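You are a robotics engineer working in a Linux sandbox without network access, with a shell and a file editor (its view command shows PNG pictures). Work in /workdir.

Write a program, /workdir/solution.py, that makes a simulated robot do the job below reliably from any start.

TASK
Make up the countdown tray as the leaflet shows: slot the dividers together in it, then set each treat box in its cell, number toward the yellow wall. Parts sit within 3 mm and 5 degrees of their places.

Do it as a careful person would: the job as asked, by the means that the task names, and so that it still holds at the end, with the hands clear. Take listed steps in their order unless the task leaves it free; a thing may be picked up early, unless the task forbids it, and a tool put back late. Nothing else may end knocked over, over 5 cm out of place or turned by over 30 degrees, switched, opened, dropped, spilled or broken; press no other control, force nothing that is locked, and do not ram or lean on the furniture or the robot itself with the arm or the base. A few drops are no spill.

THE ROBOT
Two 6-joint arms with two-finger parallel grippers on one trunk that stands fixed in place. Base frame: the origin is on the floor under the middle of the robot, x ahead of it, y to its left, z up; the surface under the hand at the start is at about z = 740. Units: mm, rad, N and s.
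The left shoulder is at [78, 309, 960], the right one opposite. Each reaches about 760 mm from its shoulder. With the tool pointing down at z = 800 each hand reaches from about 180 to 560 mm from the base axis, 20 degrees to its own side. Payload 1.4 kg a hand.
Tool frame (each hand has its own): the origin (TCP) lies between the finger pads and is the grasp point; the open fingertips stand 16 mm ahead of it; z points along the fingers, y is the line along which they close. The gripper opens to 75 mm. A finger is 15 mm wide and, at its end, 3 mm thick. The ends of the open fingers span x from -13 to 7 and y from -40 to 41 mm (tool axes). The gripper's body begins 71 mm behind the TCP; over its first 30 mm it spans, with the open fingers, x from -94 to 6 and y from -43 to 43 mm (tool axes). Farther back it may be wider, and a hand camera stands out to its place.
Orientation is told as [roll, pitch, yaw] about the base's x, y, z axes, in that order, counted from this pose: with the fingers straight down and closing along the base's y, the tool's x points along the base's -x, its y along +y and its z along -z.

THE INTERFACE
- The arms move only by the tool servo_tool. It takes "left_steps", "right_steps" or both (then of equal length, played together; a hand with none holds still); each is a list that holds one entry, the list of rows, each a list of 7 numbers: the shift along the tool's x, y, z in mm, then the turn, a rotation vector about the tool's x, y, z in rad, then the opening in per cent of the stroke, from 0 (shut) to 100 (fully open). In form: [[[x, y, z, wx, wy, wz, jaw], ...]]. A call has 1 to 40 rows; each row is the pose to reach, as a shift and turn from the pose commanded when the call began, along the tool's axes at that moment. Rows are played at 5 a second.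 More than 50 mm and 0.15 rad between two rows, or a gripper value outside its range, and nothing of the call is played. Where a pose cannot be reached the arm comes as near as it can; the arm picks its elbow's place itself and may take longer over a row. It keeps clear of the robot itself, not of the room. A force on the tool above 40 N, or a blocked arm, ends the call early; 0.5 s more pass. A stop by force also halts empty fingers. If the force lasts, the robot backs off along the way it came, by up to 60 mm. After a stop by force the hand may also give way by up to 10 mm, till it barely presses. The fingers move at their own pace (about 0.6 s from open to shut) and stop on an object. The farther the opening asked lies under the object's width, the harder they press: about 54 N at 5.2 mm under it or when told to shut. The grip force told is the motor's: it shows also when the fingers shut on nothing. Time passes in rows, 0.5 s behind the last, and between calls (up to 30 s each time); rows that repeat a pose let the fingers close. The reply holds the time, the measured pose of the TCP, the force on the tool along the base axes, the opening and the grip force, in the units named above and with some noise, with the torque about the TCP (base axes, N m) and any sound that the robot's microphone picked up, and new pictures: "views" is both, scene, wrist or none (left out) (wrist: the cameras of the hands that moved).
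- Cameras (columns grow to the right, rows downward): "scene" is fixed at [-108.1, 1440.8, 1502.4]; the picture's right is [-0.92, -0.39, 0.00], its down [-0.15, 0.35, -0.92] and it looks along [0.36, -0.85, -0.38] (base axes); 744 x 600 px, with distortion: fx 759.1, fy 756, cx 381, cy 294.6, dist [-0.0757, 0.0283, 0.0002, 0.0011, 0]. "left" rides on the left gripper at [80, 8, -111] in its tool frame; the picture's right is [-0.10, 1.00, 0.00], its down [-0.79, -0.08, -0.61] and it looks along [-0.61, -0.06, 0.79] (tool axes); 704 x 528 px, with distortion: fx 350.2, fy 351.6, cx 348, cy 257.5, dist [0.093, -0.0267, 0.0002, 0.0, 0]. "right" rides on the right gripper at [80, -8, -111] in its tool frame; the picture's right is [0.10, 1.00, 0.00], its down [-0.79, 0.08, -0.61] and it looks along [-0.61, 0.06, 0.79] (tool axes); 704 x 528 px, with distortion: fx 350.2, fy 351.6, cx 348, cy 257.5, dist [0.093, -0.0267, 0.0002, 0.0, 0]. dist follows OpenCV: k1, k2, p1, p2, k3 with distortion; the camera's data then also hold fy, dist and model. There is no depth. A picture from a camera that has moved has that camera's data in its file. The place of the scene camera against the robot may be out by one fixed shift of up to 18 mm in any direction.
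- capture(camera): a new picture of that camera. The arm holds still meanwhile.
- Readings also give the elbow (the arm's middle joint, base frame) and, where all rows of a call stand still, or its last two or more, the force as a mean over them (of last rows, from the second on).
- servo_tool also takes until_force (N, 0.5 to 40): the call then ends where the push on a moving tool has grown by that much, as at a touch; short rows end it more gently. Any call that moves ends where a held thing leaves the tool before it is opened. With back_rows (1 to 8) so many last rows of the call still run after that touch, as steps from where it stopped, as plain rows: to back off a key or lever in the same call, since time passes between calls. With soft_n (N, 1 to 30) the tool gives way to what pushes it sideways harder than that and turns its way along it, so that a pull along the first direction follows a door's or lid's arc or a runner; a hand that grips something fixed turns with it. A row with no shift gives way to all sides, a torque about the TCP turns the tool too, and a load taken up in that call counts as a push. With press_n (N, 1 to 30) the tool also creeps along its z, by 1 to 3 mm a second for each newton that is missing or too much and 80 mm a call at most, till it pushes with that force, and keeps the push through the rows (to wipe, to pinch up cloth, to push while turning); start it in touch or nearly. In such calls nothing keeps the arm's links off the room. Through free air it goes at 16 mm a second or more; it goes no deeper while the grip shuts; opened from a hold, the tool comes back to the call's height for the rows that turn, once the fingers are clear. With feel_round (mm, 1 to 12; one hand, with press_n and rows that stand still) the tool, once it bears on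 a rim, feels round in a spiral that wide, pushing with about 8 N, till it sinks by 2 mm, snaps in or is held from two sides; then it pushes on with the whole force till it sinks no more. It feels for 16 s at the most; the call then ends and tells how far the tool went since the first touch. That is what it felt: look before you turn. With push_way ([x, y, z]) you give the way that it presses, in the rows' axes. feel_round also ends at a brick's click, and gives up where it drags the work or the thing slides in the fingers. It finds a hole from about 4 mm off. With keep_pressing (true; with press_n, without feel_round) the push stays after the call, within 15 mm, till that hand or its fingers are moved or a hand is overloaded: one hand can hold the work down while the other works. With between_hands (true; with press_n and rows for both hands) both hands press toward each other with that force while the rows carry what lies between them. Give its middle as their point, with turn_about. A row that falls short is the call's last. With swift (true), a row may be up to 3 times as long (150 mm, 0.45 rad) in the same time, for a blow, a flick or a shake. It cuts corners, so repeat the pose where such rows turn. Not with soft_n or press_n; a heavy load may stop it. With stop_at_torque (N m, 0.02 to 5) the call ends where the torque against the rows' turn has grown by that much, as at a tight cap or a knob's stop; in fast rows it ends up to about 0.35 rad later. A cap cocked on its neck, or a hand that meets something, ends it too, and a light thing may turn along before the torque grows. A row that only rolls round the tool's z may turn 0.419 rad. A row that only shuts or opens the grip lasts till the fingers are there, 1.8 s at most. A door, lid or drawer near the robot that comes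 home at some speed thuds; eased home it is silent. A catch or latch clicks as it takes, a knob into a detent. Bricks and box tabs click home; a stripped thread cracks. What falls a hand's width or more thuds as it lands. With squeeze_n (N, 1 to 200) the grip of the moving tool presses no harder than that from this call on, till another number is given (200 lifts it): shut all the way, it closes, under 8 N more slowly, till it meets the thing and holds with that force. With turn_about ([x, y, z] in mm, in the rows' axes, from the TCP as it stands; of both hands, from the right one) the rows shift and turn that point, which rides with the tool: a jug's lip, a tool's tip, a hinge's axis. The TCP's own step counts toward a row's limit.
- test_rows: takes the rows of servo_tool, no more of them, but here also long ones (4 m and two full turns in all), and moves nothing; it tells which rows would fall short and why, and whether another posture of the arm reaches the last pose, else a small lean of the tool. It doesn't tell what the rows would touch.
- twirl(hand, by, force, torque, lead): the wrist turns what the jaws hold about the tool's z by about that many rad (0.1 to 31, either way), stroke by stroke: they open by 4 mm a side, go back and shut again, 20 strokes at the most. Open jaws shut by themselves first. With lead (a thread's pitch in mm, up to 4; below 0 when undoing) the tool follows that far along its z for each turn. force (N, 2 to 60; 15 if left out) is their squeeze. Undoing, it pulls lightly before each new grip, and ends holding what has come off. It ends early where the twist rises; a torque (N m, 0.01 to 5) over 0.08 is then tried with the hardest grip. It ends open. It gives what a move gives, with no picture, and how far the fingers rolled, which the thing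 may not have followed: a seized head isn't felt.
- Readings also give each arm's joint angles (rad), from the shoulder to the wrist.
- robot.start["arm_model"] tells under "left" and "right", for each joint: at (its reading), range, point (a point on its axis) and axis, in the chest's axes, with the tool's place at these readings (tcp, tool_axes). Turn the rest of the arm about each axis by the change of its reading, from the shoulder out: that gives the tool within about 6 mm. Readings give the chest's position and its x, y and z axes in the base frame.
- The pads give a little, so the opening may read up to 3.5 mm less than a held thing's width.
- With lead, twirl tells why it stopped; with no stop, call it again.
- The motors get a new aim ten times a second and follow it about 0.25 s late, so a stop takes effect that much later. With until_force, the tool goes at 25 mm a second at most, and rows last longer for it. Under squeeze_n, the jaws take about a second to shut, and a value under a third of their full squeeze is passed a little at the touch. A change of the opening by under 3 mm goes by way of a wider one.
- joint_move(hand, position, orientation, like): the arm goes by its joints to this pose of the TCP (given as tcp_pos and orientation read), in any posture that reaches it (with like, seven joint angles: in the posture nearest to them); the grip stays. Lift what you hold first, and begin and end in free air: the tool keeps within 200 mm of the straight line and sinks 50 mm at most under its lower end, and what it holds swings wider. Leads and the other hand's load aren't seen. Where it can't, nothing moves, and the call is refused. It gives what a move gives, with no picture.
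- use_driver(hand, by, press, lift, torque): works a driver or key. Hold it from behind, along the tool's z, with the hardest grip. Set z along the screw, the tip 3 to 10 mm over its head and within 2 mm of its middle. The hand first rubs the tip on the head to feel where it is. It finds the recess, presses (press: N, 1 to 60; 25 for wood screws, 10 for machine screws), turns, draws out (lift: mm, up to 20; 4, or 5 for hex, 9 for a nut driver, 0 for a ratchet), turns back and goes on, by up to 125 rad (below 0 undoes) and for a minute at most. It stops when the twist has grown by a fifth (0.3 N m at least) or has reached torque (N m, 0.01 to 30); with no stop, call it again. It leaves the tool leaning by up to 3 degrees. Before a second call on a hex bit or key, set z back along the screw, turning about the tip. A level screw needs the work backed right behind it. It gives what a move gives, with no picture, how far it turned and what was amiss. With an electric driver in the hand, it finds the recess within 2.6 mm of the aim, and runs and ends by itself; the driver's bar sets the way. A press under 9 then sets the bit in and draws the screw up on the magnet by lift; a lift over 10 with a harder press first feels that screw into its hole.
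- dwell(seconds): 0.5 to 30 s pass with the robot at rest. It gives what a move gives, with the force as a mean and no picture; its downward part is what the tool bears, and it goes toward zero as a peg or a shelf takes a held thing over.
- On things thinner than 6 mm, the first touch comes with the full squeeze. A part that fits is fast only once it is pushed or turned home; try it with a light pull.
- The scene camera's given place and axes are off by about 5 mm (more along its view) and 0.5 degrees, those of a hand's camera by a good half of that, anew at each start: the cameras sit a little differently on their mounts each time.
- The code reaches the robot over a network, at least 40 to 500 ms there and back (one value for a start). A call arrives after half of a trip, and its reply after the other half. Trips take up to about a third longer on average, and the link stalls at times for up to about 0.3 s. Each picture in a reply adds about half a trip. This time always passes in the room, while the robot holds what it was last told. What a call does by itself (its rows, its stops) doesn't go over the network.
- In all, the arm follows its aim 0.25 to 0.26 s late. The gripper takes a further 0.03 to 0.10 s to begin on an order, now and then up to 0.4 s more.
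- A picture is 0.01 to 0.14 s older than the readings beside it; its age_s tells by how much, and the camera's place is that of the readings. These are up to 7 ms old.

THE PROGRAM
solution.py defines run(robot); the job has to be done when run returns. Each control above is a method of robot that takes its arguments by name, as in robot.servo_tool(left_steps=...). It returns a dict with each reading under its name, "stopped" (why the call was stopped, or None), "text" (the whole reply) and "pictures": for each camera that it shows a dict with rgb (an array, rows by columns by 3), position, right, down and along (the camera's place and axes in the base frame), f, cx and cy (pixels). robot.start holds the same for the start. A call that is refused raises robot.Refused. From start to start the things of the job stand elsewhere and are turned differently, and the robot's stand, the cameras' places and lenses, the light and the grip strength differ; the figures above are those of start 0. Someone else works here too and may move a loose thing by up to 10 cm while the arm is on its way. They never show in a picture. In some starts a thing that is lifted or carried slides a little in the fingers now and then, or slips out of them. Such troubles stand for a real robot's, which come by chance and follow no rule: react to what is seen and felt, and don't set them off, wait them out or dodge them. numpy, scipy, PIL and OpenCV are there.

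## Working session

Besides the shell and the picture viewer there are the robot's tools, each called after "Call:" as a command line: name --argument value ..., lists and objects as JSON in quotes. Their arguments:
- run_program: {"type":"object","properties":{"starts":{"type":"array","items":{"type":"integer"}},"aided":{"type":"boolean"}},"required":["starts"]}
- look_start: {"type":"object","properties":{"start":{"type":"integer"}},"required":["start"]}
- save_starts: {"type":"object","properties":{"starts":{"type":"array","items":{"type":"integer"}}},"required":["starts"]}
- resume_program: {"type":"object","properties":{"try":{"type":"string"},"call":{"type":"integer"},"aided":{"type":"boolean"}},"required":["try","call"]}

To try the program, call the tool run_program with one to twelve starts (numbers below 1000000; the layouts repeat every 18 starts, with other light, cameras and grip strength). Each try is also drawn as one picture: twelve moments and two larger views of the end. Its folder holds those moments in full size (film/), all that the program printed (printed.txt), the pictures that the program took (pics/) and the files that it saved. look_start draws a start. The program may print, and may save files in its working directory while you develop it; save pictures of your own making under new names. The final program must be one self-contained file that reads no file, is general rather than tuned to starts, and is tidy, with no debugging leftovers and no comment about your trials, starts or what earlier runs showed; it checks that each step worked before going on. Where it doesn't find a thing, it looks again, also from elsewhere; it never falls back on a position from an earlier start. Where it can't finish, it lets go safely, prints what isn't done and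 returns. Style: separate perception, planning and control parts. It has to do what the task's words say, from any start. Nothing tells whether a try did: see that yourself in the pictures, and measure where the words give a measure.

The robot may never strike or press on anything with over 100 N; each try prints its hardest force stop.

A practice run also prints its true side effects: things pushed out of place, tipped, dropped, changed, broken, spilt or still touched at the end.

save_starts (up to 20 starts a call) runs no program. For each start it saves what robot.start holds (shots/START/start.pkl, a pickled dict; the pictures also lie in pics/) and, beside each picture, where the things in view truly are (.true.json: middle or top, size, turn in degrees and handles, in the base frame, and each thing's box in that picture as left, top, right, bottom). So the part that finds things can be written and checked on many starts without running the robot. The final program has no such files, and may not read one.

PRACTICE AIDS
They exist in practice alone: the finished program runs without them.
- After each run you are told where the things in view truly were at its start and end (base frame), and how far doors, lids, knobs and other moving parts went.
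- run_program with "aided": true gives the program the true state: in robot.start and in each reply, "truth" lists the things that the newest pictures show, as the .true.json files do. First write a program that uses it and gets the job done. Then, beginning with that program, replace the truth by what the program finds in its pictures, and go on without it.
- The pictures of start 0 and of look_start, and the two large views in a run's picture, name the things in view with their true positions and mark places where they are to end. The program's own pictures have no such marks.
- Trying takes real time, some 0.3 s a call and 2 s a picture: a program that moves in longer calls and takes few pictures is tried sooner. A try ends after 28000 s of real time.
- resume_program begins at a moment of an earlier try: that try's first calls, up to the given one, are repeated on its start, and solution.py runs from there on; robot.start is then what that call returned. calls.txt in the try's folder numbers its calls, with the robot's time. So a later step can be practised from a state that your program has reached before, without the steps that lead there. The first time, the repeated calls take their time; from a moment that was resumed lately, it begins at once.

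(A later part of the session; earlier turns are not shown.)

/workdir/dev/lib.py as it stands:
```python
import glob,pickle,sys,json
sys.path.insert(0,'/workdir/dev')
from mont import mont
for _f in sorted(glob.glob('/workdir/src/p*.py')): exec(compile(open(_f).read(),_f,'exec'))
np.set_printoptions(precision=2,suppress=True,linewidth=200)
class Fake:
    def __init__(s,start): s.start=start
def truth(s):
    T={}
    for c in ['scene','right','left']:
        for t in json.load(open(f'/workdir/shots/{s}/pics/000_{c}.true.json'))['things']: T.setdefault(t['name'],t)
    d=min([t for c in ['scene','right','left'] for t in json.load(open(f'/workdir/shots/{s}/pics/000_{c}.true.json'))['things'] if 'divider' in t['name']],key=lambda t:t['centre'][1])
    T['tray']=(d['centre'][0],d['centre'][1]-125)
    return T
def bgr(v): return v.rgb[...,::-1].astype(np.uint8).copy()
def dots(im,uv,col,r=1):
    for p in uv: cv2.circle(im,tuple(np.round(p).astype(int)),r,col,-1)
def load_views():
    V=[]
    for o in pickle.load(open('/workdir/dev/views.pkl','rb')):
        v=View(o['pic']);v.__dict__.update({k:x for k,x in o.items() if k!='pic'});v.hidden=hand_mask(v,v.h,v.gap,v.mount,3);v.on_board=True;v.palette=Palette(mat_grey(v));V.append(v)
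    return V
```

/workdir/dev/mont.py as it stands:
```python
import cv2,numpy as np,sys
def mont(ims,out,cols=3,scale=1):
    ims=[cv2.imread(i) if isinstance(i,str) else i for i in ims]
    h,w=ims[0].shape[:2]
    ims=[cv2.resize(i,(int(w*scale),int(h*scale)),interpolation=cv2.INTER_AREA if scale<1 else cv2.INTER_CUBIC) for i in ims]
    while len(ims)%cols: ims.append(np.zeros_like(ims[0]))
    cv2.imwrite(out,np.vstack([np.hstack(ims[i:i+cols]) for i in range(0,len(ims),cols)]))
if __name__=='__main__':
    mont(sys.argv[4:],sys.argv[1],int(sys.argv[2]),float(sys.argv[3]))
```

```bash
cd /workdir; cat src/p4_things.py; cat dev/t19.py
```

```text
# ---- Colours ------------------------------------------------------------------------------

def mat_grey(view):
    """The mat's colour in this picture, if enough of it shows."""
    seen = apply(inverse(view.camera), MAT_GRID[0][::2] + (GRID_PITCH / 2, GRID_PITCH / 2, 0))
    colours = view.sample(view.project(seen[view.shows(seen)]))
    colours = colours[(np.ptp(colours, axis=1) < 1.2 * MAT_WARMTH * colours.sum(1)) & (colours.sum(1) > 0.6 * view.level)]
    return np.median(colours, axis=0) if len(colours) >= 30 and view.on_board else None


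class Palette:
    """How the things' colours look in a picture in which the mat has the colour `grey`."""

    def __init__(self, grey):
        self.grey = grey
        names, shades = [], []
        for name, red, green, darkest, lightest in COLOURS:
            for light in np.exp(np.arange(math.log(darkest), math.log(lightest) + 0.06, 0.12)):
                names.append(name)
                shades.append(np.minimum(0.03 * light * np.array([red, green, 100 - red - green]) * grey, 255))
        self.names, self.shades = np.array(names), self._features(np.array(shades))

    def _features(self, colours):
        balanced = colours / self.grey + 0.02
        light = balanced.sum(-1, keepdims=True)
        return np.concatenate([100 * balanced / light - 33.3, 8 * np.log(light / 3)], -1).astype(np.float32)

    def _distances(self, colours, shades):
        features = self._features(colours)
        return (features ** 2).sum(-1, keepdims=True) - 2 * features @ shades.T + (shades ** 2).sum(-1)

    def name(self, colours):
        return self.names[self._distances(colours, self.shades).argmin(-1)]

    def fits(self, colours, name):
        """Which colours are that one, or hardly to be told from it."""
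        distances = np.sqrt(np.maximum(self._distances(colours, self.shades), 0))
        return distances[..., self.names == name].min(-1) < distances.min(-1) + 1.0


def outline_matches(view, pose, points, ways, reach, colour, weight=0.5):
    """Edges that have this colour on their inner side."""
    across = Profiles(view, pose, points, ways, reach)
    own = view.palette.fits(across.colours, colour)
    brightness = across.colours @ (0.3, 0.59, 0.11)
    tint = sum(across.slope(across.colours[..., channel] - brightness) ** 2 for channel in (0, 2))
    strength = np.sqrt(across.slope(brightness) ** 2 + 0.3 * tint)
    strength *= np.where(across.at(own, -2) & across.at(own, -3), 0.3, 1.0)
    return across.matches(strength, across.at(own, 2) | across.at(own, 3), 0.025 * view.level, weight)


def crease_matches(view, pose, points, ways, reach, colour, weight=0.5):
    """Steps in brightness that have this colour on both sides."""
    across = Profiles(view, pose, points, ways, reach)
    own = view.palette.fits(across.colours, colour)
    return across.matches(np.abs(across.slope(across.light)), across.at(own, 3) & across.at(own, -3), 0.05 * view.level, weight)


def share_in_colour(view, pose, points, colour):
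    """How many of these points of a thing show, and which share of those has the colour."""
    seen = apply(pose, points)
    own = view.palette.fits(view.sample(view.project(seen[view.shows(seen)])), colour)
    return len(own), float(own.mean()) if len(own) else 0.0


def pixels_for(view, pose, covariance, size):
    """How far off in the picture the edges of a thing of this size may lie."""
    deviations = np.sqrt(np.diag(covariance))
    return 2.5 * view.focal[0] * (deviations[:3].max() + size * deviations[3:].max()) / np.linalg.norm(pose[:3, 3])


# ---- The tray and the dividers -------------------------------------------------------------

def fit_tray(view, tray, covariance, dividers=()):
    """Fit the tray, together with the dividers that sit in it, given as colour and place."""
    def find_edges(pose, reach):
        eye = inverse(pose)[:3, 3]
        points, ways = block_edges(eye, TRAY, 3)
        crisp = (points[:, 0] > TRAY[0][0]) | (points[:, 2] > 0)     # the foot of the yellow wall is blurred
        found = [mat_border_matches(view, pose, points[crisp], ways[crisp], reach)]
        if reach <= 4:
            points, ways = join([block_edges(eye, TRAY, 3, faces_seen=2), far_rims(eye)])
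            for colour in ("wood", "yellow"):
                found.append(crease_matches(view, pose, points, ways, reach, colour, 0.3))
            for colour, place in dividers:
                points, ways = block_edges(apply(inverse(place), eye), DIVIDER, 4)
                top = (points[:, 2] == DIVIDER[1][2]) & (np.abs(points[:, 0]) < 75)
                found.append(outline_matches(view, pose, apply(place, points[top]), ways[top] @ place[:3, :3].T, reach, colour, 0.03))
        return np.vstack(found)

    expected = inverse(view.camera) @ tray
    return Fit(view, expected, covariance, find_edges, reaches_from(max(12, pixels_for(view, expected, covariance, 100))))


def far_rims(eye):
    """Upper edges of those inner walls of the tray that face the eye."""
    (_, _, _), (half, _, top) = LINER
    lines = [(np.zeros((0, 3)), np.zeros((0, 3)))]
    for quarter in range(4):
        wall = turn(z=quarter * 90 * DEG)
        if apply(inverse(wall), eye)[0] < half - 40:
            lines.append(points_along(apply(wall, (half, -half, top)), apply(wall, (half, half, top)), 3, 3))
    return join(lines)


def fit_divider(view, expected, covariance, colour):
    """Fit a divider; `expected` is its pose in the camera's frame."""
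    def find_edges(pose, reach):
        eye = inverse(pose)[:3, 3]
        points, ways = join([block_edges(eye, DIVIDER, 2.5), end_edges(eye)])
        points_clear = np.abs(np.abs(points[:, 0]) - CELL_PITCH / 2) > 4
        found = [outline_matches(view, pose, points[points_clear], ways[points_clear], reach, colour)]
        if reach <= 4:
            found.append(crease_matches(view, pose, *block_edges(eye, DIVIDER, 2.5, faces_seen=2), reach, colour, 0.3))
        return np.vstack(found)

    return Fit(view, expected, covariance, find_edges, reaches_from(pixels_for(view, expected, covariance, 40)))


def end_edges(eye):
    """More points on the short edges of a divider's outline."""
    points, ways = block_edges(eye, DIVIDER, 0.4, margin=0.9)
    short = ways[:, 1] != 0
    return points[short], ways[short]


# ---- The treat boxes ---------------------------------------------------------------------------

def knob_side(eye, heights):
    """Points on that side of the knob which faces the eye."""
    angles = math.atan2(eye[1], eye[0] - KNOB_X) + np.array([-0.6, -0.3, 0, 0.3, 0.6])
    return np.array([(KNOB_X + KNOB_RADIUS * math.cos(angle), KNOB_RADIUS * math.sin(angle), z) for angle in angles for z in heights])


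def box_faces(eye):
    """Points on the plain parts of the faces that the eye sees."""
    lid = [(x, y, BOX[1][2]) for x in (-18, -9, 0) for y in (-19, -14, 14, 19)]
    side = np.array([(BOX[1][0], y, z) for y in (-18, -6, 6, 18) for z in (8, 22, 36)])
    turns = [turn(z=quarter * 90 * DEG) for quarter in range(4)]
    return np.vstack([lid] + [apply(way, side) for way in turns if apply(inverse(way), eye)[0] > BOX[1][0] + 0.15 * eye[2]])


def fit_box(view, expected, covariance, colour, start=None):
    """Fit a box; `expected` is its pose in the camera's frame."""
    knob = ((KNOB_X - 8, -8, BOX[1][2] + 0.5), (KNOB_X + 8, 8, KNOB_TOP + 1))

    def find_edges(pose, reach):
        eye = inverse(pose)[:3, 3]
        found = []
        for faces_seen, matcher in ((1, outline_matches), (2, crease_matches))[:1 if reach > 10 else 2]:
            points, ways = block_edges(eye, BOX, 2.5, faces_seen, 2.5)
            free = ~ray_hits_block(eye, points, *knob)
            found.append(matcher(view, pose, points[free], ways[free], reach, colour))
        return np.vstack(found)

    fit = Fit(view, expected, covariance, find_edges, reaches_from(pixels_for(view, expected, covariance, 30)), start)
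    eye = inverse(fit.pose)[:3, 3]
    outline = apply(fit.pose, block_edges(eye, BOX, 2.5, 1, 2.5)[0])
    fit.shown = float(view.shows(outline, 4).mean())
    fit.support = fit.inliers / max(fit.shown * len(outline), 20)
    fit.colour = share_in_colour(view, fit.pose, box_faces(eye), colour)[1]
    fit.knob = knob_evidence(view, fit.pose)
    return fit


def knob_evidence(view, pose):
    """Share of wood where the knob would be seen against the lid; None if that place is hidden."""
    eye = inverse(pose)[:3, 3]
    points = np.vstack([knob_side(eye, (BOX[1][2] + 3, BOX[1][2] + 6)), [(KNOB_X + x, y, BOX[1][2]) for x in (-2, 2) for y in (-2, 2)]])
    count, share = share_in_colour(view, pose, points, "wood")
    return share if count >= 7 else None


def resting(x, y, yaw):
    """Pose of a box that stands at this place, and its covariance: on the mat's edge it leans."""
    pose = shift(x, y) @ turn(z=yaw)
    feet = apply(pose, corners(*BOX))[:, :2]
    on_mat = ((feet > np.array(MAT[0][:2]) + 3) & (feet < np.array(MAT[1][:2]) - 3)).all(1)
    near_mat = ((feet > np.array(MAT[0][:2]) - 8) & (feet < np.array(MAT[1][:2]) + 8)).all(1)
    if on_mat.all() or not near_mat.any():
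        return shift(z=0 if on_mat.all() else TABLE) @ pose, spread((4, 4, 1), (0.5, 0.5, 6))
    return shift(z=TABLE / 2) @ pose, spread((4, 4, 2), (6, 6, 6))


def refit_box(view, pose, colour):
    """Fit a standing box from about this pose in the board frame, and see which way its knob lies."""
    start = inverse(view.camera) @ pose
    for _ in range(2):
        expected, covariance = resting(*pose[:2, 3], heading(pose))
        fit = fit_box(view, inverse(view.camera) @ expected, covariance, colour, start)
        start, pose = fit.pose, view.camera @ fit.pose
    turns = [turn(z=quarter * 90 * DEG) for quarter in range(4)]
    evidence = [knob_evidence(view, fit.pose @ way) for way in turns]
    best = max(range(4), key=lambda quarter: evidence[quarter] or 0)
    fit.pose, fit.knob, fit.place = fit.pose @ turns[best], evidence[best], pose @ turns[best]
    return fit


def box_fit_is_good(fit):
    return fit.shown > 0.45 and fit.support > 0.6 and fit.colour > 0.7 and (fit.knob or 0) > 0.6


def ground_point(view, pixel, height):
    """Where a pixel's sight line comes down to this height; None if it does not, within reach."""
    ray = view.camera[:3, :3] @ view.rays(pixel)[0]
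    length = (height - view.camera[2, 3]) / min(ray[2], -1e-6)
    return view.camera[:3, 3] + length * ray if 0 < length < 900 else None


def patches(view, colour):
    """The picture's patches of a colour: their pixels, in half the picture's resolution."""
    if view.labels is None:
        view.labels = view.palette.name(cv2.resize(view.rgb, None, fx=0.5, fy=0.5, interpolation=cv2.INTER_AREA))
        view.labels[view.hidden[::2, ::2] > 0] = ""
    mask = cv2.morphologyEx((view.labels == colour).astype(np.uint8), cv2.MORPH_OPEN, np.ones((3, 3), np.uint8))
    count, numbers, sizes, _ = cv2.connectedComponentsWithStats(mask, connectivity=4)
    return [np.argwhere(numbers == number)[:, ::-1] for number in range(1, count) if sizes[number, cv2.CC_STAT_AREA] >= 25]


def guess_box(view, colour, patch):
    """The place of an upright box whose outline covers a patch best, or None."""
    centre = ground_point(view, 2 * patch.mean(0) + 0.5, 20)
    if centre is None:
        return None
    own = np.pad((view.labels == colour) * 1.5 - 0.5 * (view.labels != "") - 0.5 * np.isin(view.labels, ("grey", "wood")), 150).astype(np.float32)
    best = (0, None)
    for yaw in np.arange(0, 90, 10) * DEG:
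        pose = resting(*centre[:2], yaw)[0]
        outline = view.project(apply(inverse(view.camera) @ pose, corners(*BOX))) / 2 + 150
        low, size = outline.min(0).astype(int), np.ptp(outline, axis=0).astype(int) + 2
        hull = cv2.convexHull(np.round(outline - low).astype(np.int32))
        shape, slack = cv2.fillConvexPoly(np.zeros(size[::-1], np.float32), hull, 1), size.max() // 2
        window = own[max(low[1] - slack, 0):low[1] + size[1] + slack, max(low[0] - slack, 0):low[0] + size[0] + slack]
        if not 0.12 < len(patch) / shape.sum() < 2.5 or window.shape != tuple(size[::-1] + 2 * slack):
            return None
        _, score, _, place = cv2.minMaxLoc(cv2.matchTemplate(window, shape, cv2.TM_CCORR) / shape.sum())
        moved = ground_point(view, 2 * (patch.mean(0) + place - slack) + 0.5, 20)
        if score > best[0] and moved is not None:
            best = (score, resting(*moved[:2], yaw)[0])
    return best[1]


def find_box(view, colour):
    """The best fit of an upright box of this colour anywhere in the picture, or None."""
    guesses = [guess_box(view, colour, patch) for patch in patches(view, colour)]
    fits = [refit_box(view, guess, colour) for guess in guesses if guess is not None]
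    return max(filter(box_fit_is_good, fits), key=lambda fit: fit.support, default=None)


exec(open('/workdir/dev/lib.py').read())
import time
V=load_views();st={};t0=time.time();bad=[]
for v in V[::int(sys.argv[1])]:
    for n in BOX_STEPS:
        f=find_box(v,n)
        if n not in v.boxes: continue
        P,tilt=v.boxes[n];c=apply(inverse(v.camera)@P,corners(*BOX));d=np.linalg.norm(P[:3,3]-v.camera[:3,3]);vis=v.shows(c).mean()
        if f is None:
            if vis==1 and d<650: print('MISS',v.tag,n,round(d),tilt);bad.append((v,n))
            continue
        e=(f.place-P)[:3,3];ey=wrap(heading(f.place)-heading(P))/DEG
        if np.linalg.norm(e[:2])>8 or abs(ey)>8: print('WRONG',v.tag,n,round(d),e,round(ey),tilt,'shown %.2f sup %.2f col %.2f knob %.2f'%(f.shown,f.support,f.colour,f.knob));bad.append((v,n))
        elif not tilt: st.setdefault(n,[]).append(np.r_[d,e,ey,f.support])
        else: st.setdefault('tilted',[]).append(np.r_[d,e*0,lean(f.place)/DEG-tilt,f.support])
for n,a in st.items(): a=np.array(a);print(n,len(a),a.mean(0),a.std(0))
print(time.time()-t0)
ims=[]
for v,n in bad[:24]:
    c=v.project(apply(inverse(v.camera)@v.boxes[n][0],(0,0,25)));ims.append(cv2.warpAffine(bgr(v),np.array([[2.,0,120-2*c[0]],[0,2,120-2*c[1]]]),(240,240)))
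if ims: mont(ims,'pics/a.png',6,1)
```

```bash
cd /workdir; cat dev/e2.py dev/devlog.py dev/lib.py dev/replay.py dev/build.sh dev/pic.py dev/mkviews.py
```

```text
def settle(arm,pose,tries=3,tol=0.5,speed=200):
    goal=arm.model.joints_for(pose);bias=arm.bias
    for k in range(tries):
        path=arm.path_to(goal+bias,speed);path+=[path[-1]+s*DITHER_SHARES for s in DITHER]+[path[-1]]
        assert arm.play(path,None,True)
        e=arm.pose[:3,3]-pose[:3,3];print('   settle',e,(arm.joints-goal)*1000,bias*1000)
        bias=np.clip(bias+0.4*(goal-arm.joints),-.02,.02);arm.bias=bias
        if np.linalg.norm(e*[1,1,.3])<tol: break
def glide(arm,pose,step=3.,amp=0.012,**o):
    a=backward(arm.hand,arm.command);b=arm.model.joints_for(pose)+arm.bias
    n=max(1,int(np.linalg.norm(forward(arm.hand,b)[:3,3]-arm.command[:3,3])/step))
    path=[a+(b-a)*(i+1)/n+amp*(-1)**i*DITHER_SHARES for i in range(n)]
    path+=[b+s*(-1)**n*DITHER_SHARES for s in DITHER[2:]]+[b]
    assert arm.play(path,None,True,**o);print('   glide',arm.pose[:3,3]-pose[:3,3],(arm.joints-b+arm.bias)*1000,LOG.log[-1][2][arm.hand+'_ft_force'])
TR=np.eye(4)
def see(arm,tag):
    global TR
    p0=arm.pose;v=arm.look(TR);f=fit_tray(v,TR,spread((1,1,.2),(.05,.05,.5)))
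    if f.inliers>40: t=v.camera@f.pose;TR=shift(*t[:2,3])@turn(z=heading(t))
    print(len(LOG.log)-1,tag,v.on_board,v.fit.inliers,'tray',f.inliers,TR[:2,3],round(heading(TR)/DEG,2),'pose',arm.pose[:3,3],'surprise',arm.pose[:3,3]-p0[:3,3],'gap',arm.gap);return v
def jgo(a,q): assert a.play(a.path_to(np.array(q)))
FAR=lambda az:[az,0.3,1.25,1.33,math.pi/2,0]
NEAR=lambda az:[az,-0.15,1.75,1.48,math.pi/2,0]
def run(robot):
    arms={h:Arm(robot,h) for h in SIDE};Lf,Rt=arms['left'],arms['right']
    for h,a in arms.items(): a.learn_mount(View(robot.start['pictures'][h]));a.bias=np.zeros(6)
    for h in ('right','left'):
        a=arms[h];jgo(a,FAR(0.35))
        v=a.capture();a.learn_mount(v);b=find_board(a,v);print(h,b and (b[0][:2,3],b[1].inliers,tray_inliers(b[1])))
        a.board=b[0];a.model.root=inverse(b[0])@a.model.root;f=b[1]
        a.model.observe(a.joints,inverse(f.pose),adjoint(f.pose)@np.linalg.inv(f.information + np.linalg.inv(spread(100, 30)))@adjoint(f.pose).T)
        jgo(a,FAR(-0.4));see(a,'survey');jgo(a,NEAR(0));see(a,'survey')
        if h=='right': jgo(a,NEAR(-0.7))
    a=Lf
    def go(*p,**k): assert a.go(*p,**k)
    a.grip(0)
    t=hand_pose((-100,20,30),-20*DEG,10*DEG)@shift();t[:2,3]=(-102,105);go(shift(z=70)@t);see(a,'pre');settle(a,t);see(a,'pre touch')
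    for z in (18,10,2):
        glide(a,shift(z=z-30)@t,2);see(a,'touch %d'%z);print('   axes',a.pose[2,:3])
    go(shift(z=60)@t,speed=60)
    for y,pitch,place in ((125,0,shift(-26.5,0,4)@turn(z=-90*DEG)),(209,38,shift(26.5,0,4)@turn(z=-90*DEG)),(167,10,shift(0,-26.5,4)),(251,25,shift(0,26.5,4))):
        g=hand_pose((-10,0,32),0,pitch*DEG);pick=shift(y=y)@g
        go(shift(z=80)@pick,opening=25);see(a,'above')
        settle(a,shift(z=20)@pick,2)
        glide(a,pick);see(a,'at')
        a.grip(0);see(a,'shut')
        held=inverse(a.pose)@shift(y=y);held[1,3]=0;held=inverse(hand_pose(inverse(held)[:3,3],0,math.asin(a.pose[0,2])))
        glide(a,shift(z=20)@pick);see(a,'lifted')
        goal=lambda z:TR@shift(z=z)@place@inverse(held)
        go(shift(z=60)@pick,goal(60));see(a,'over')
        settle(a,goal(35));see(a,'hover');settle(a,goal(33))
        glide(a,goal(20),2);see(a,'in')
        glide(a,goal(-4),2);see(a,'home')
        a.grip(15);go(goal(70),speed=60);see(a,'left')
    r=robot.joint_move(hand='left',position=[300,350,1000],orientation=[0,-0.1,0]);print(r['text'][:400])
    r=robot.servo_tool(left_steps=[[[0,0,0,0,0,0,100]]]);print(r['text'][:200])


# ---- DEV ONLY
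import pickle as _pk, time as _time, traceback as _tb
class _Log:
    def __init__(s,r): s._r=r;s.start=r.start;s.Refused=r.Refused;s.log=[('start',{},r.start)];s.t0=_time.time()
    def __getattr__(s,n):
        def f(**k):
            r=getattr(s._r,n)(**k);s.log.append((n,k,dict(r)))
            if r.get('stopped') or 'sound' in r.get('text','') or 'heard' in r.get('text',''): print('   [call %d]'%(len(s.log)-1),r.get('stopped'),[l for l in r['text'].split('\n') if 'sound' in l or 'heard' in l])
            return r
        return f
_run=run
def run(robot):
    np.set_printoptions(precision=2,suppress=True,linewidth=200)
    global LOG
    LOG=_Log(robot)
    try: _run(LOG)
    except Exception: _tb.print_exc();print(_tb.format_exc())
    finally:
        _pk.dump(LOG.log,open('log.pkl','wb'));print('real',round(_time.time()-LOG.t0),'cpu',round(_time.process_time()),'calls',len(LOG.log),'pics',sum(e[0]=='capture' for e in LOG.log))
import glob,pickle,sys,json
sys.path.insert(0,'/workdir/dev')
from mont import mont
for _f in sorted(glob.glob('/workdir/src/p*.py')): exec(compile(open(_f).read(),_f,'exec'))
np.set_printoptions(precision=2,suppress=True,linewidth=200)
class Fake:
    def __init__(s,start): s.start=start
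def truth(s):
    T={}
    for c in ['scene','right','left']:
        for t in json.load(open(f'/workdir/shots/{s}/pics/000_{c}.true.json'))['things']: T.setdefault(t['name'],t)
    d=min([t for c in ['scene','right','left'] for t in json.load(open(f'/workdir/shots/{s}/pics/000_{c}.true.json'))['things'] if 'divider' in t['name']],key=lambda t:t['centre'][1])
    T['tray']=(d['centre'][0],d['centre'][1]-125)
    return T
def bgr(v): return v.rgb[...,::-1].astype(np.uint8).copy()
def dots(im,uv,col,r=1):
    for p in uv: cv2.circle(im,tuple(np.round(p).astype(int)),r,col,-1)
def load_views():
    V=[]
    for o in pickle.load(open('/workdir/dev/views.pkl','rb')):
        v=View(o['pic']);v.__dict__.update({k:x for k,x in o.items() if k!='pic'});v.hidden=hand_mask(v,v.h,v.gap,v.mount,3);v.on_board=True;v.palette=Palette(mat_grey(v));V.append(v)
    return V
exec(open('/workdir/dev/lib.py').read())
def replay(run,upto=10**9,tray=np.eye(4)):
    """list of views with camera poses, from a log"""
    L=pickle.load(open(glob.glob('/workdir/runs/%s*'%run)[0]+'/log.pkl','rb'))
    d=L[0][2];arms={h:Arm(Fake(d),h) for h in SIDE};found={h:False for h in SIDE};V={}
    for h,a in arms.items(): a.learn_mount(View(d['pictures'][h]))
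    for i,e in enumerate(L[:upto]):
        if e[0]=='mark' or not i: continue
        r=e[2]
        for h,a in arms.items():
            if h+'_tcp_pos' in r and (h+'_steps' in e[1] or e[1].get('hand')==h):
                b=a.joints;a._read(r);a.model.moved(b,a.joints,False)
            if e[0]=='capture' and e[1]['camera']==h:
                v=View(r['pictures'][h])
                if not found[h]:
                    b=find_board(a,v)
                    if b is None: continue
                    a.model.root=inverse(b[0])@a.model.root;found[h]=True
                    f=b[1];cov=np.linalg.inv(f.information + np.linalg.inv(spread(100, 30)))
                    a.model.observe(a.joints,inverse(f.pose),adjoint(f.pose)@cov@adjoint(f.pose).T)
                a.locate(v,tray);v.i=i;v.h=h;v.tool=a.pose;v.mount=a.model.mount;v.gap=a.gap;V[i]=v
    return V
#!/bin/bash
# usage: build.sh [extra dev files...]
cd /workdir; cat src/p*.py "$@" > solution.py; python -c "import ast;ast.parse(open('solution.py').read())"
import pickle,sys,cv2,numpy as np
sys.path.insert(0,'/workdir/dev')
from mont import mont
import glob
L=pickle.load(open(glob.glob('/workdir/runs/%s*'%sys.argv[1])[0]+'/log.pkl','rb'))
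cols=int(sys.argv[2]);sc=float(sys.argv[3]);crop=eval(sys.argv[4]);ims=[]
for i in map(int,sys.argv[5:]):
    im=list(L[i][2]['pictures'].values())[0]['rgb'][...,::-1].copy()
    im=(255*(im/255.)**0.8).astype(np.uint8)
    if crop: im=im[crop[1]:crop[3],crop[0]:crop[2]].copy()
    cv2.putText(im,str(i),(3,14),0,.5,(0,0,255),1);ims.append(im)
mont(ims,'/workdir/pics/a.png',cols,sc)
exec(open('/workdir/dev/replay.py').read())
out=[]
def boxes(s):
    T=truth(s);tr=T['tray'];B={}
    for n,t in T.items():
        if 'treat' in n: B[n.split()[0]]=(shift(t['centre'][0]-tr[0],t['centre'][1]-tr[1],t['foot_top_z'][0]-746)@turn(z=(t['yaw']+90)*DEG),t['tilt'])
    return B
def pack(v,s,tag): 
    out.append(dict(pic=dict(rgb=v.rgb.astype(np.uint8),f=v.focal[0],fy=v.focal[1],cx=v.centre[0],cy=v.centre[1],dist=v.distortion),camera=v.camera,h=v.h,mount=v.mount,gap=v.gap,s=s,tag=tag,boxes=boxes(s)))
for run,s,upto in (('003',15,24),('004',12,212),('005',2,22),('006',15,132)):
    for i,v in replay(run,upto).items():
        if v.on_board and not(run=='004' and 40<i<170): pack(v,s,f'{run}/{i}')
for s in range(18):
    d=pickle.load(open(f'shots/{s}/start.pkl','rb'));T=truth(s)
    for h in SIDE:
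        a=Arm(Fake(d),h);v=View(d['pictures'][h]);a.learn_mount(v);b=find_board(a,v)
        if b is None or np.abs(b[0][:2,3]-T['tray']).max()>50: continue
        v.camera=inverse(b[1].pose);v.h=h;v.mount=a.model.mount;v.gap=75;pack(v,s,f'shot{s}{h}')
pickle.dump(out,open('dev/views.pkl','wb'));print(len(out),[o['tag'] for o in out if 'shot' in o['tag']])
```

View /workdir/start0/pics/000_scene.png

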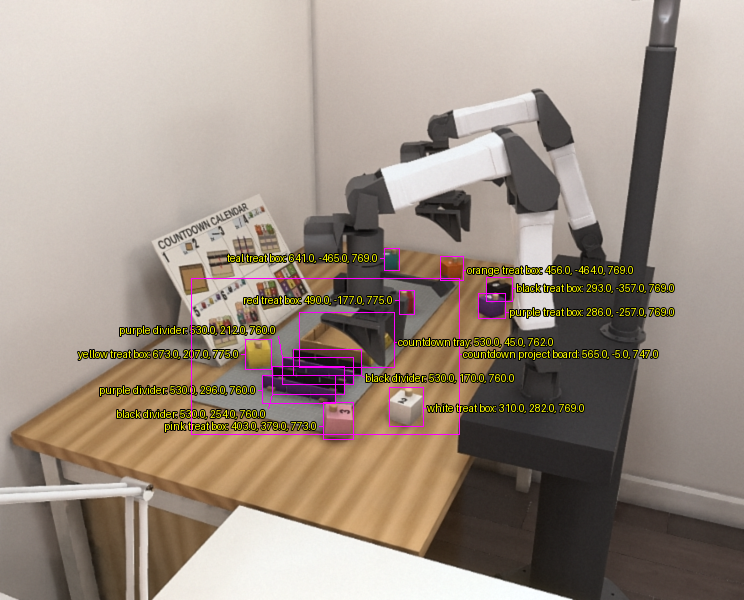

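```bash
cd /workdir; time python dev/t19.py 3
```

```text
MISS 003/6 pink 393 0
MISS 004/3 green 464 0
WRONG 004/3 orange 700 [  7.07 -14.15  -3.39] -90 0 shown 1.00 sup 0.99 col 0.89 knob 0.86
WRONG 004/3 red 510 [ 2.56  1.6  -0.37] -9 0 shown 0.62 sup 0.60 col 0.88 knob 0.62
MISS 004/3 teal 406 0
WRONG 004/9 orange 726 [ 6.69 -4.24 -2.47] 15 0 shown 0.61 sup 0.63 col 0.76 knob 1.00
WRONG 004/9 purple 568 [-0.45  1.24 -0.43] -91 0 shown 0.69 sup 1.05 col 0.87 knob 1.00
WRONG 004/15 orange 639 [ 3.48 -8.68 -3.96] 0 0 shown 0.57 sup 1.11 col 0.93 knob 1.00
WRONG 004/21 green 454 [ 9.18 -5.72 -4.36] 0 0 shown 0.91 sup 0.92 col 0.83 knob 0.93
MISS 004/173 yellow 469 9
WRONG 004/179 orange 541 [ 4.21 -6.91 -3.92] 180 0 shown 0.55 sup 1.44 col 0.93 knob 0.71
WRONG 004/185 yellow 473 [4.56 5.   3.17] -92 9 shown 0.60 sup 0.79 col 0.73 knob 0.79
WRONG 004/191 green 472 [ 7.95 -1.34 -3.48] 1 0 shown 1.00 sup 0.79 col 0.75 knob 1.00
WRONG 004/191 orange 625 [ 5.05 -6.87 -3.27] -89 0 shown 1.00 sup 1.07 col 0.92 knob 1.00
WRONG 004/197 yellow 514 [2.78 9.32 3.38] -91 9 shown 0.52 sup 0.84 col 0.83 knob 1.00
WRONG 005/7 purple 938 [ 4.7  -7.01 -3.48] 80 0 shown 1.00 sup 0.72 col 0.75 knob 1.00
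MISS 005/7 pink 552 9
WRONG 005/12 pink 813 [-0.25 -5.23  2.97] -90 9 shown 1.00 sup 1.01 col 1.00 knob 0.79
WRONG 006/2 teal 454 [ 1.21  0.5  -0.98] -90 0 shown 1.00 sup 1.28 col 0.94 knob 0.71
WRONG 006/9 orange 721 [ 5.08 -7.25 -3.77] 0 0 shown 1.00 sup 1.17 col 0.89 knob 1.00
WRONG 006/9 teal 566 [ 0.75 -0.89 -1.03] 89 0 shown 1.00 sup 1.20 col 0.92 knob 0.86
WRONG 006/16 orange 673 [  7.01 -10.1   -2.95] 0 0 shown 0.98 sup 1.14 col 0.89 knob 0.93
MISS 006/57 pink 355 0
MISS 006/63 orange 567 0
WRONG 006/74 orange 552 [  6.84 -32.05  -4.83] 177 0 shown 1.00 sup 0.85 col 0.72 knob 1.00
MISS 006/109 pink 375 0
MISS shot1right green 498 0
WRONG shot4right green 549 [ 5.08  0.36 -3.1 ] -180 0 shown 1.00 sup 1.12 col 1.00 knob 1.00
WRONG shot4right purple 536 [ 5.84 -3.95 -5.17] 180 0 shown 1.00 sup 1.20 col 1.00 knob 0.93
WRONG shot4right pink 770 [ 5.51  6.75 -3.79] 90 0 shown 1.00 sup 1.19 col 0.97 knob 1.00
teal 15 [354.92   0.92  -0.76  -1.05  -0.37   1.01] [67.32  0.66  1.72  0.53  0.47  0.13]
green 8 [431.59   2.88  -0.49  -2.35  -0.24   1.1 ] [63.68  2.08  1.69  1.23  0.42  0.1 ]
black 6 [447.89   1.41   0.07  -1.4    0.57   0.95] [74.11  2.4   0.31  1.19  1.59  0.14]
tilted 6 [377.85   0.     0.     0.    -0.57   1.19] [180.78   0.     0.     0.     1.69   0.12]
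pink 5 [422.94   2.86   0.98  -2.87   1.09   0.98] [99.39  2.69  3.03  0.52  2.45  0.13]
red 9 [513.45   0.57  -0.58  -0.72  -0.4    0.9 ] [161.44   0.74   1.17   0.44   1.25   0.09]
purple 1 [570.97   7.09  -2.89  -3.54   0.02   1.03] [0. 0. 0. 0. 0. 0.]
orange 1 [504.02   5.78  -1.23  -4.39  -0.38   1.14] [0. 0. 0. 0. 0. 0.]
13.17232871055603
real	0m14.173s
user	0m13.194s
sys	0m1.171s
```

View /workdir/pics/a.png

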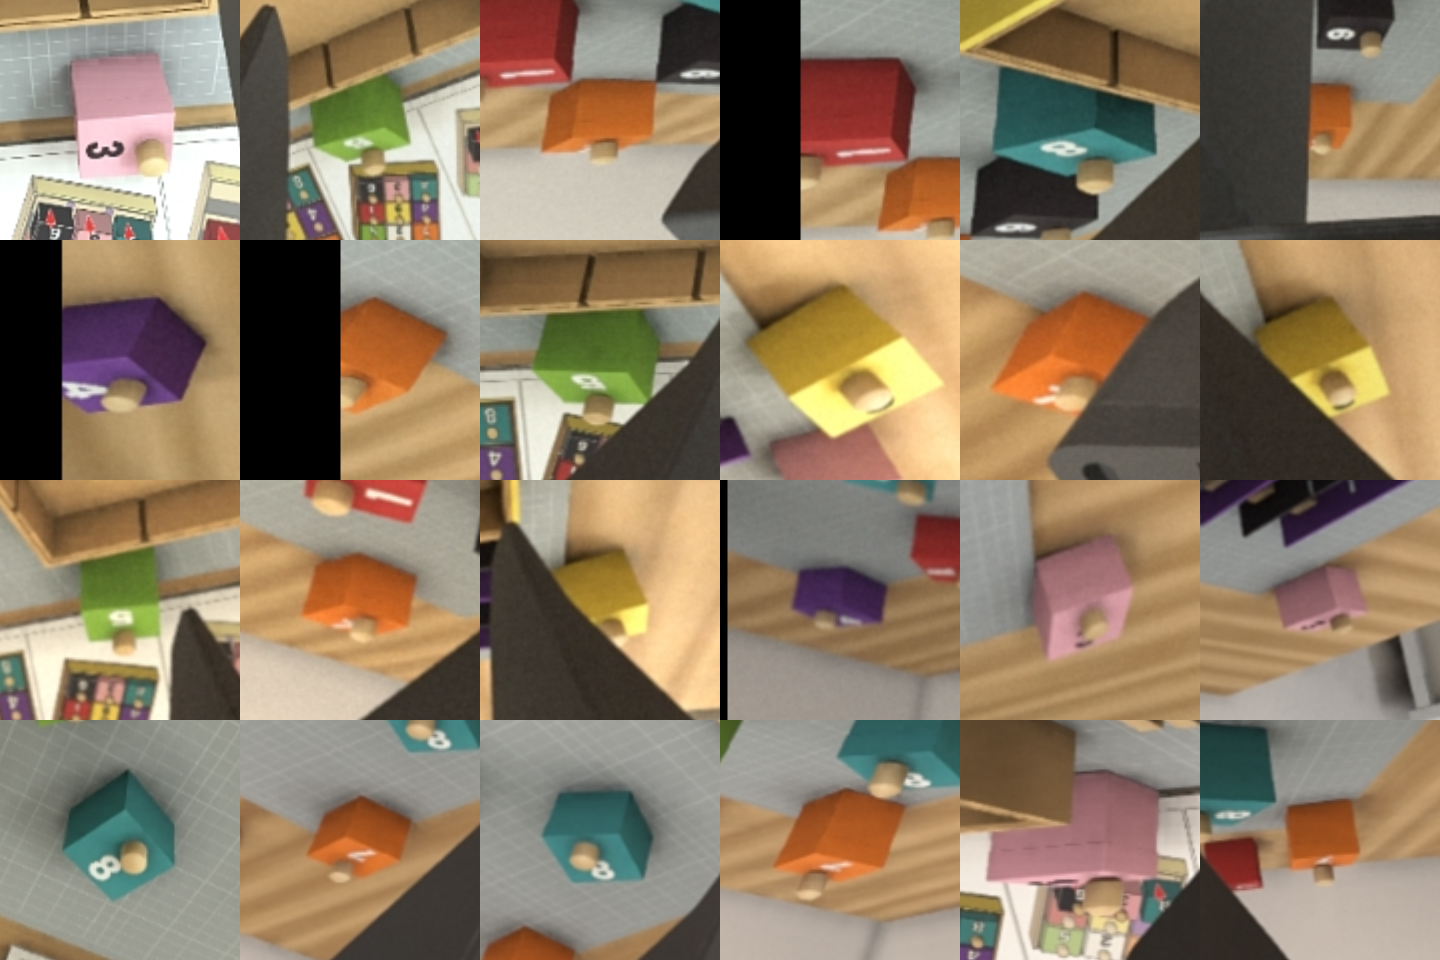

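```bash
cd /workdir; grep -v "settle\|glide" runs/006*/printed.txt | cut -c1-170 | sed -n 1,70p; python dev/pic.py 006 3 0.66 None 35 37 43 46 48 50
```

```text
right (array([509.11,  97.63]), 1325, 49)
4 survey True 561 tray 0 [0. 0.] 0.0 pose [ -87.31 -533.25  285.75] surprise [-17.35  -0.51  -1.06] gap 74.9
6 survey True 621 tray 157 [1.16 1.16] 0.09 pose [-222.86 -394.44  285.76] surprise [ 0.27  1.15 -0.28] gap 74.9
left (array([472.2 ,  79.92]), 1273, 89)
11 survey True 680 tray 8 [1.16 1.16] 0.09 pose [-91.12 346.25 287.84] surprise [10.42  0.08 -1.61] gap 74.9
13 survey True 641 tray 149 [1.82 0.34] -0.01 pose [-221.97  209.41  282.66] surprise [ 0.14 -1.01 -0.67] gap 74.9
16 pre True 875 tray 172 [ 1.61 -0.09] -0.04 pose [-101.31  105.88  102.49] surprise [-0.9  -1.6  -0.25] gap 0.0
20 pre touch True 503 tray 84 [0.98 0.07] 0.16 pose [-102.66  105.2    29.08] surprise [0.22 0.16 0.27] gap 0.0
22 touch 18 True 442 tray 75 [0.78 0.17] 0.14 pose [-101.61  105.13   18.6 ] surprise [ 0.07  0.33 -0.11] gap 0.0
   axes [-0.18  0.   -0.98]
24 touch 10 True 414 tray 73 [0.77 0.49] 0.1 pose [-102.17  105.31   16.28] surprise [-0.04  0.07  0.23] gap 0.0
   axes [-0.17  0.01 -0.99]
26 touch 2 True 418 tray 73 [0.84 0.65] 0.15 pose [-101.88  105.27   16.03] surprise [-0.27 -0.43  0.17] gap 0.0
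   axes [-0.17  0.   -0.99]
29 above True 939 tray 152 [0.54 0.05] 0.04 pose [-11.75 122.87 114.68] surprise [0.96 0.3  0.14] gap 25.0
33 at True 436 tray 85 [0.48 0.02] -0.09 pose [ -9.87 124.87  32.56] surprise [-0.8  -1.07 -1.09] gap 25.0
35 shut True 497 tray 88 [ 0.24 -0.02] -0.19 pose [ -9.94 124.93  32.49] surprise [ 0.1  -0.24  0.19] gap 2.0
37 lifted True 614 tray 108 [ 0.43 -0.05] -0.08 pose [-10.12 124.67  53.04] surprise [0.17 0.35 0.15] gap 2.0
39 over True 543 tray 148 [0.   0.13] 0.01 pose [-26.72  12.47  95.14] surprise [ 0.25  0.55 -0.37] gap 2.0
43 hover True 484 tray 133 [-0.    0.21] 0.03 pose [-27.31   8.9   71.85] surprise [-0.05 -0.35  0.21] gap 2.0
46 in True 456 tray 133 [0.08 0.12] 0.02 pose [-25.99   9.38  63.08] surprise [-0.01  0.16  0.14] gap 2.0
48 home True 375 tray 136 [-0.21  0.53] -0.04 pose [-26.3   11.37  41.47] surprise [0.21 0.78 0.26] gap 2.0
51 left True 579 tray 143 [-0.25  0.43] -0.01 pose [-27.2   11.48 101.81] surprise [ 0.37 -0.38 -0.48] gap 14.8
53 above True 594 tray 81 [0.   0.15] -0.14 pose [-10.73 204.   110.17] surprise [ 1.1  -0.28 -0.13] gap 25.0
57 at True 395 tray 66 [-0.14 -0.09] -0.15 pose [ -8.14 208.85  34.05] surprise [ 0.34 -0.31  0.31] gap 25.0
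59 shut True 423 tray 65 [-0.19 -0.15] -0.16 pose [ -7.9  208.87  34.17] surprise [0.05 0.03 0.03] gap 2.0
61 lifted True 500 tray 70 [ 0.   -0.05] -0.17 pose [ -9.99 209.14  52.31] surprise [ 0.18 -0.58 -0.05] gap 2.0
63 over True 495 tray 89 [-0.04  0.45] -0.11 pose [28.99 11.83 99.51] surprise [ 0.15  0.44 -0.34] gap 2.0
67 hover True 371 tray 88 [-0.2   0.49] -0.07 pose [26.59  6.93 74.12] surprise [0.14 0.25 0.17] gap 2.0
72 in True 327 tray 86 [-0.21  0.71] -0.09 pose [29.02  7.2  64.76] surprise [0.32 0.56 0.18] gap 2.0
74 home True 254 tray 77 [-0.15  1.4 ] -0.25 pose [31.44  5.23 59.13] surprise [0.6  0.6  1.06] gap 2.0
77 left True 376 tray 85 [0.19 0.27] -0.09 pose [21.29 14.82 76.34] surprise [-0.43  0.14 -1.4 ] gap 14.8
79 above True 786 tray 119 [ 0.22 -0.14] -0.19 pose [-14.59 165.93  86.34] surprise [-0.31 -0.17 -0.31] gap 25.0
83 at True 466 tray 79 [ 0.47 -0.3 ] -0.28 pose [ -8.57 168.85  19.36] surprise [ 0.06 -0.32 -0.05] gap 25.0
85 shut True 513 tray 91 [ 0.16 -0.24] -0.25 pose [ -8.31 166.93  19.3 ] surprise [-0.1  -0.89  0.08] gap 2.0
87 lifted True 611 tray 97 [ 0.36 -0.27] -0.26 pose [-11.08 169.08  36.5 ] surprise [ 0.01  0.62 -0.14] gap 2.0
89 over True 582 tray 109 [ 0.61 -0.15] -0.11 pose [-11.43 -23.62  55.36] surprise [-1.15 -1.76  0.28] gap 2.0
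93 hover True 566 tray 107 [ 0.76 -0.36] -0.09 pose [-10.66 -24.25  54.69] surprise [0.06 0.67 0.59] gap 2.0
98 in True 571 tray 90 [ 0.76 -0.66] -0.1 pose [ -9.11 -25.55  54.24] surprise [0.37 0.91 1.17] gap 2.0
100 home True 545 tray 43 [ 0.44 -0.15] 0.06 pose [ -7.4  -28.1   51.81] surprise [0.25 0.4  1.43] gap 2.0
   [call 101] stopped in row 1 (left hand): the force on the tool passed its limit at 40 N (the readings are from after the stop); the commanded pose is now the measured 
103 left True 755 tray 120 [ 1.39 -0.93] 0.06 pose [-11.05 -24.87  80.43] surprise [-0.05  1.06 -1.4 ] gap 15.2
105 above True 809 tray 75 [ 1.44 -1.28] -0.05 pose [-12.6  248.7  107.74] surprise [-0.31  1.49 -0.32] gap 25.0
109 at True 574 tray 30 [ 1.44 -1.28] -0.05 pose [-10.26 250.2   30.85] surprise [ 0.29  0.4  -0.04] gap 25.0
111 shut True 619 tray 30 [ 1.44 -1.28] -0.05 pose [-10.04 250.83  30.87] surprise [-0.14  0.61  0.21] gap 2.0
113 lifted True 681 tray 51 [ 1.47 -1.25] -0.04 pose [-11.51 250.94  49.13] surprise [-0.07  0.35  0.09] gap 2.0
115 over True 652 tray 112 [ 1.64 -0.77] 0.04 pose [-10.93  24.86  91.91] surprise [-0.83 -1.48  0.12] gap 2.0
119 hover True 534 tray 107 [ 1.73 -0.85] 0.06 pose [-8.05 25.77 68.64] surprise [-0.33  0.1  -0.29] gap 2.0
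124 in True 453 tray 88 [ 1.54 -0.79] 0.1 pose [-7.22 25.   61.19] surprise [-0.3  -0.74  0.28] gap 2.0
126 home True 392 tray 70 [ 1.26 -1.29] 0.1 pose [-0.2  24.27 55.38] surprise [ 0.03 -0.23  0.96] gap 2.0
129 left True 676 tray 112 [ 2.41 -1.13] 0.04 pose [-11.61  26.88  95.68] surprise [-0.13  0.47 -0.7 ] gap 14.8
t: 269.8
left_tcp_pos: [301.9, 349.7, 1000.0]
left_orientation: [0.005, -0.1, -0.004]
left_ft_force: [-2.7, -2.9, -1.7]
left_wrist_torque: [0.03, -0.01, 0.07]
left_finger_gap: 14.8
left_finger_force: 0.0
left_joint angles: [-0.18, -0.021, 0.0, 1.754, 1.309, 1.559, -0.182]
left_elbow: [74.0, 303.1, 1224.0]
right_tcp_pos: [212.4, -425.4, 1030.6]
right_orientation: [-0.002, -0.057, -0.7]
right_ft_for
t: 271.3
left_tcp_pos: [300.8, 350.4, 999.9]
left_orientation: [0.005, -0.101, -0.002]
left_ft_force: [0.7, -0.1, -0.2]
left_mean force: [1.49, 0.09, 0.98]
left_wrist_torque: [-0.04, 0.02, 0.0]
left_fTraceback (most recent call last):
  File "/workdir/dev/pic.py", line 8, in <module>
    im=list(L[i][2]['pictures'].values())[0]['rgb'][...,::-1].copy()
       ~~~~~~~~~~~~~~~~~~~~~~~~~~~~~~~~~~^^^
IndexError: list index out of range
```

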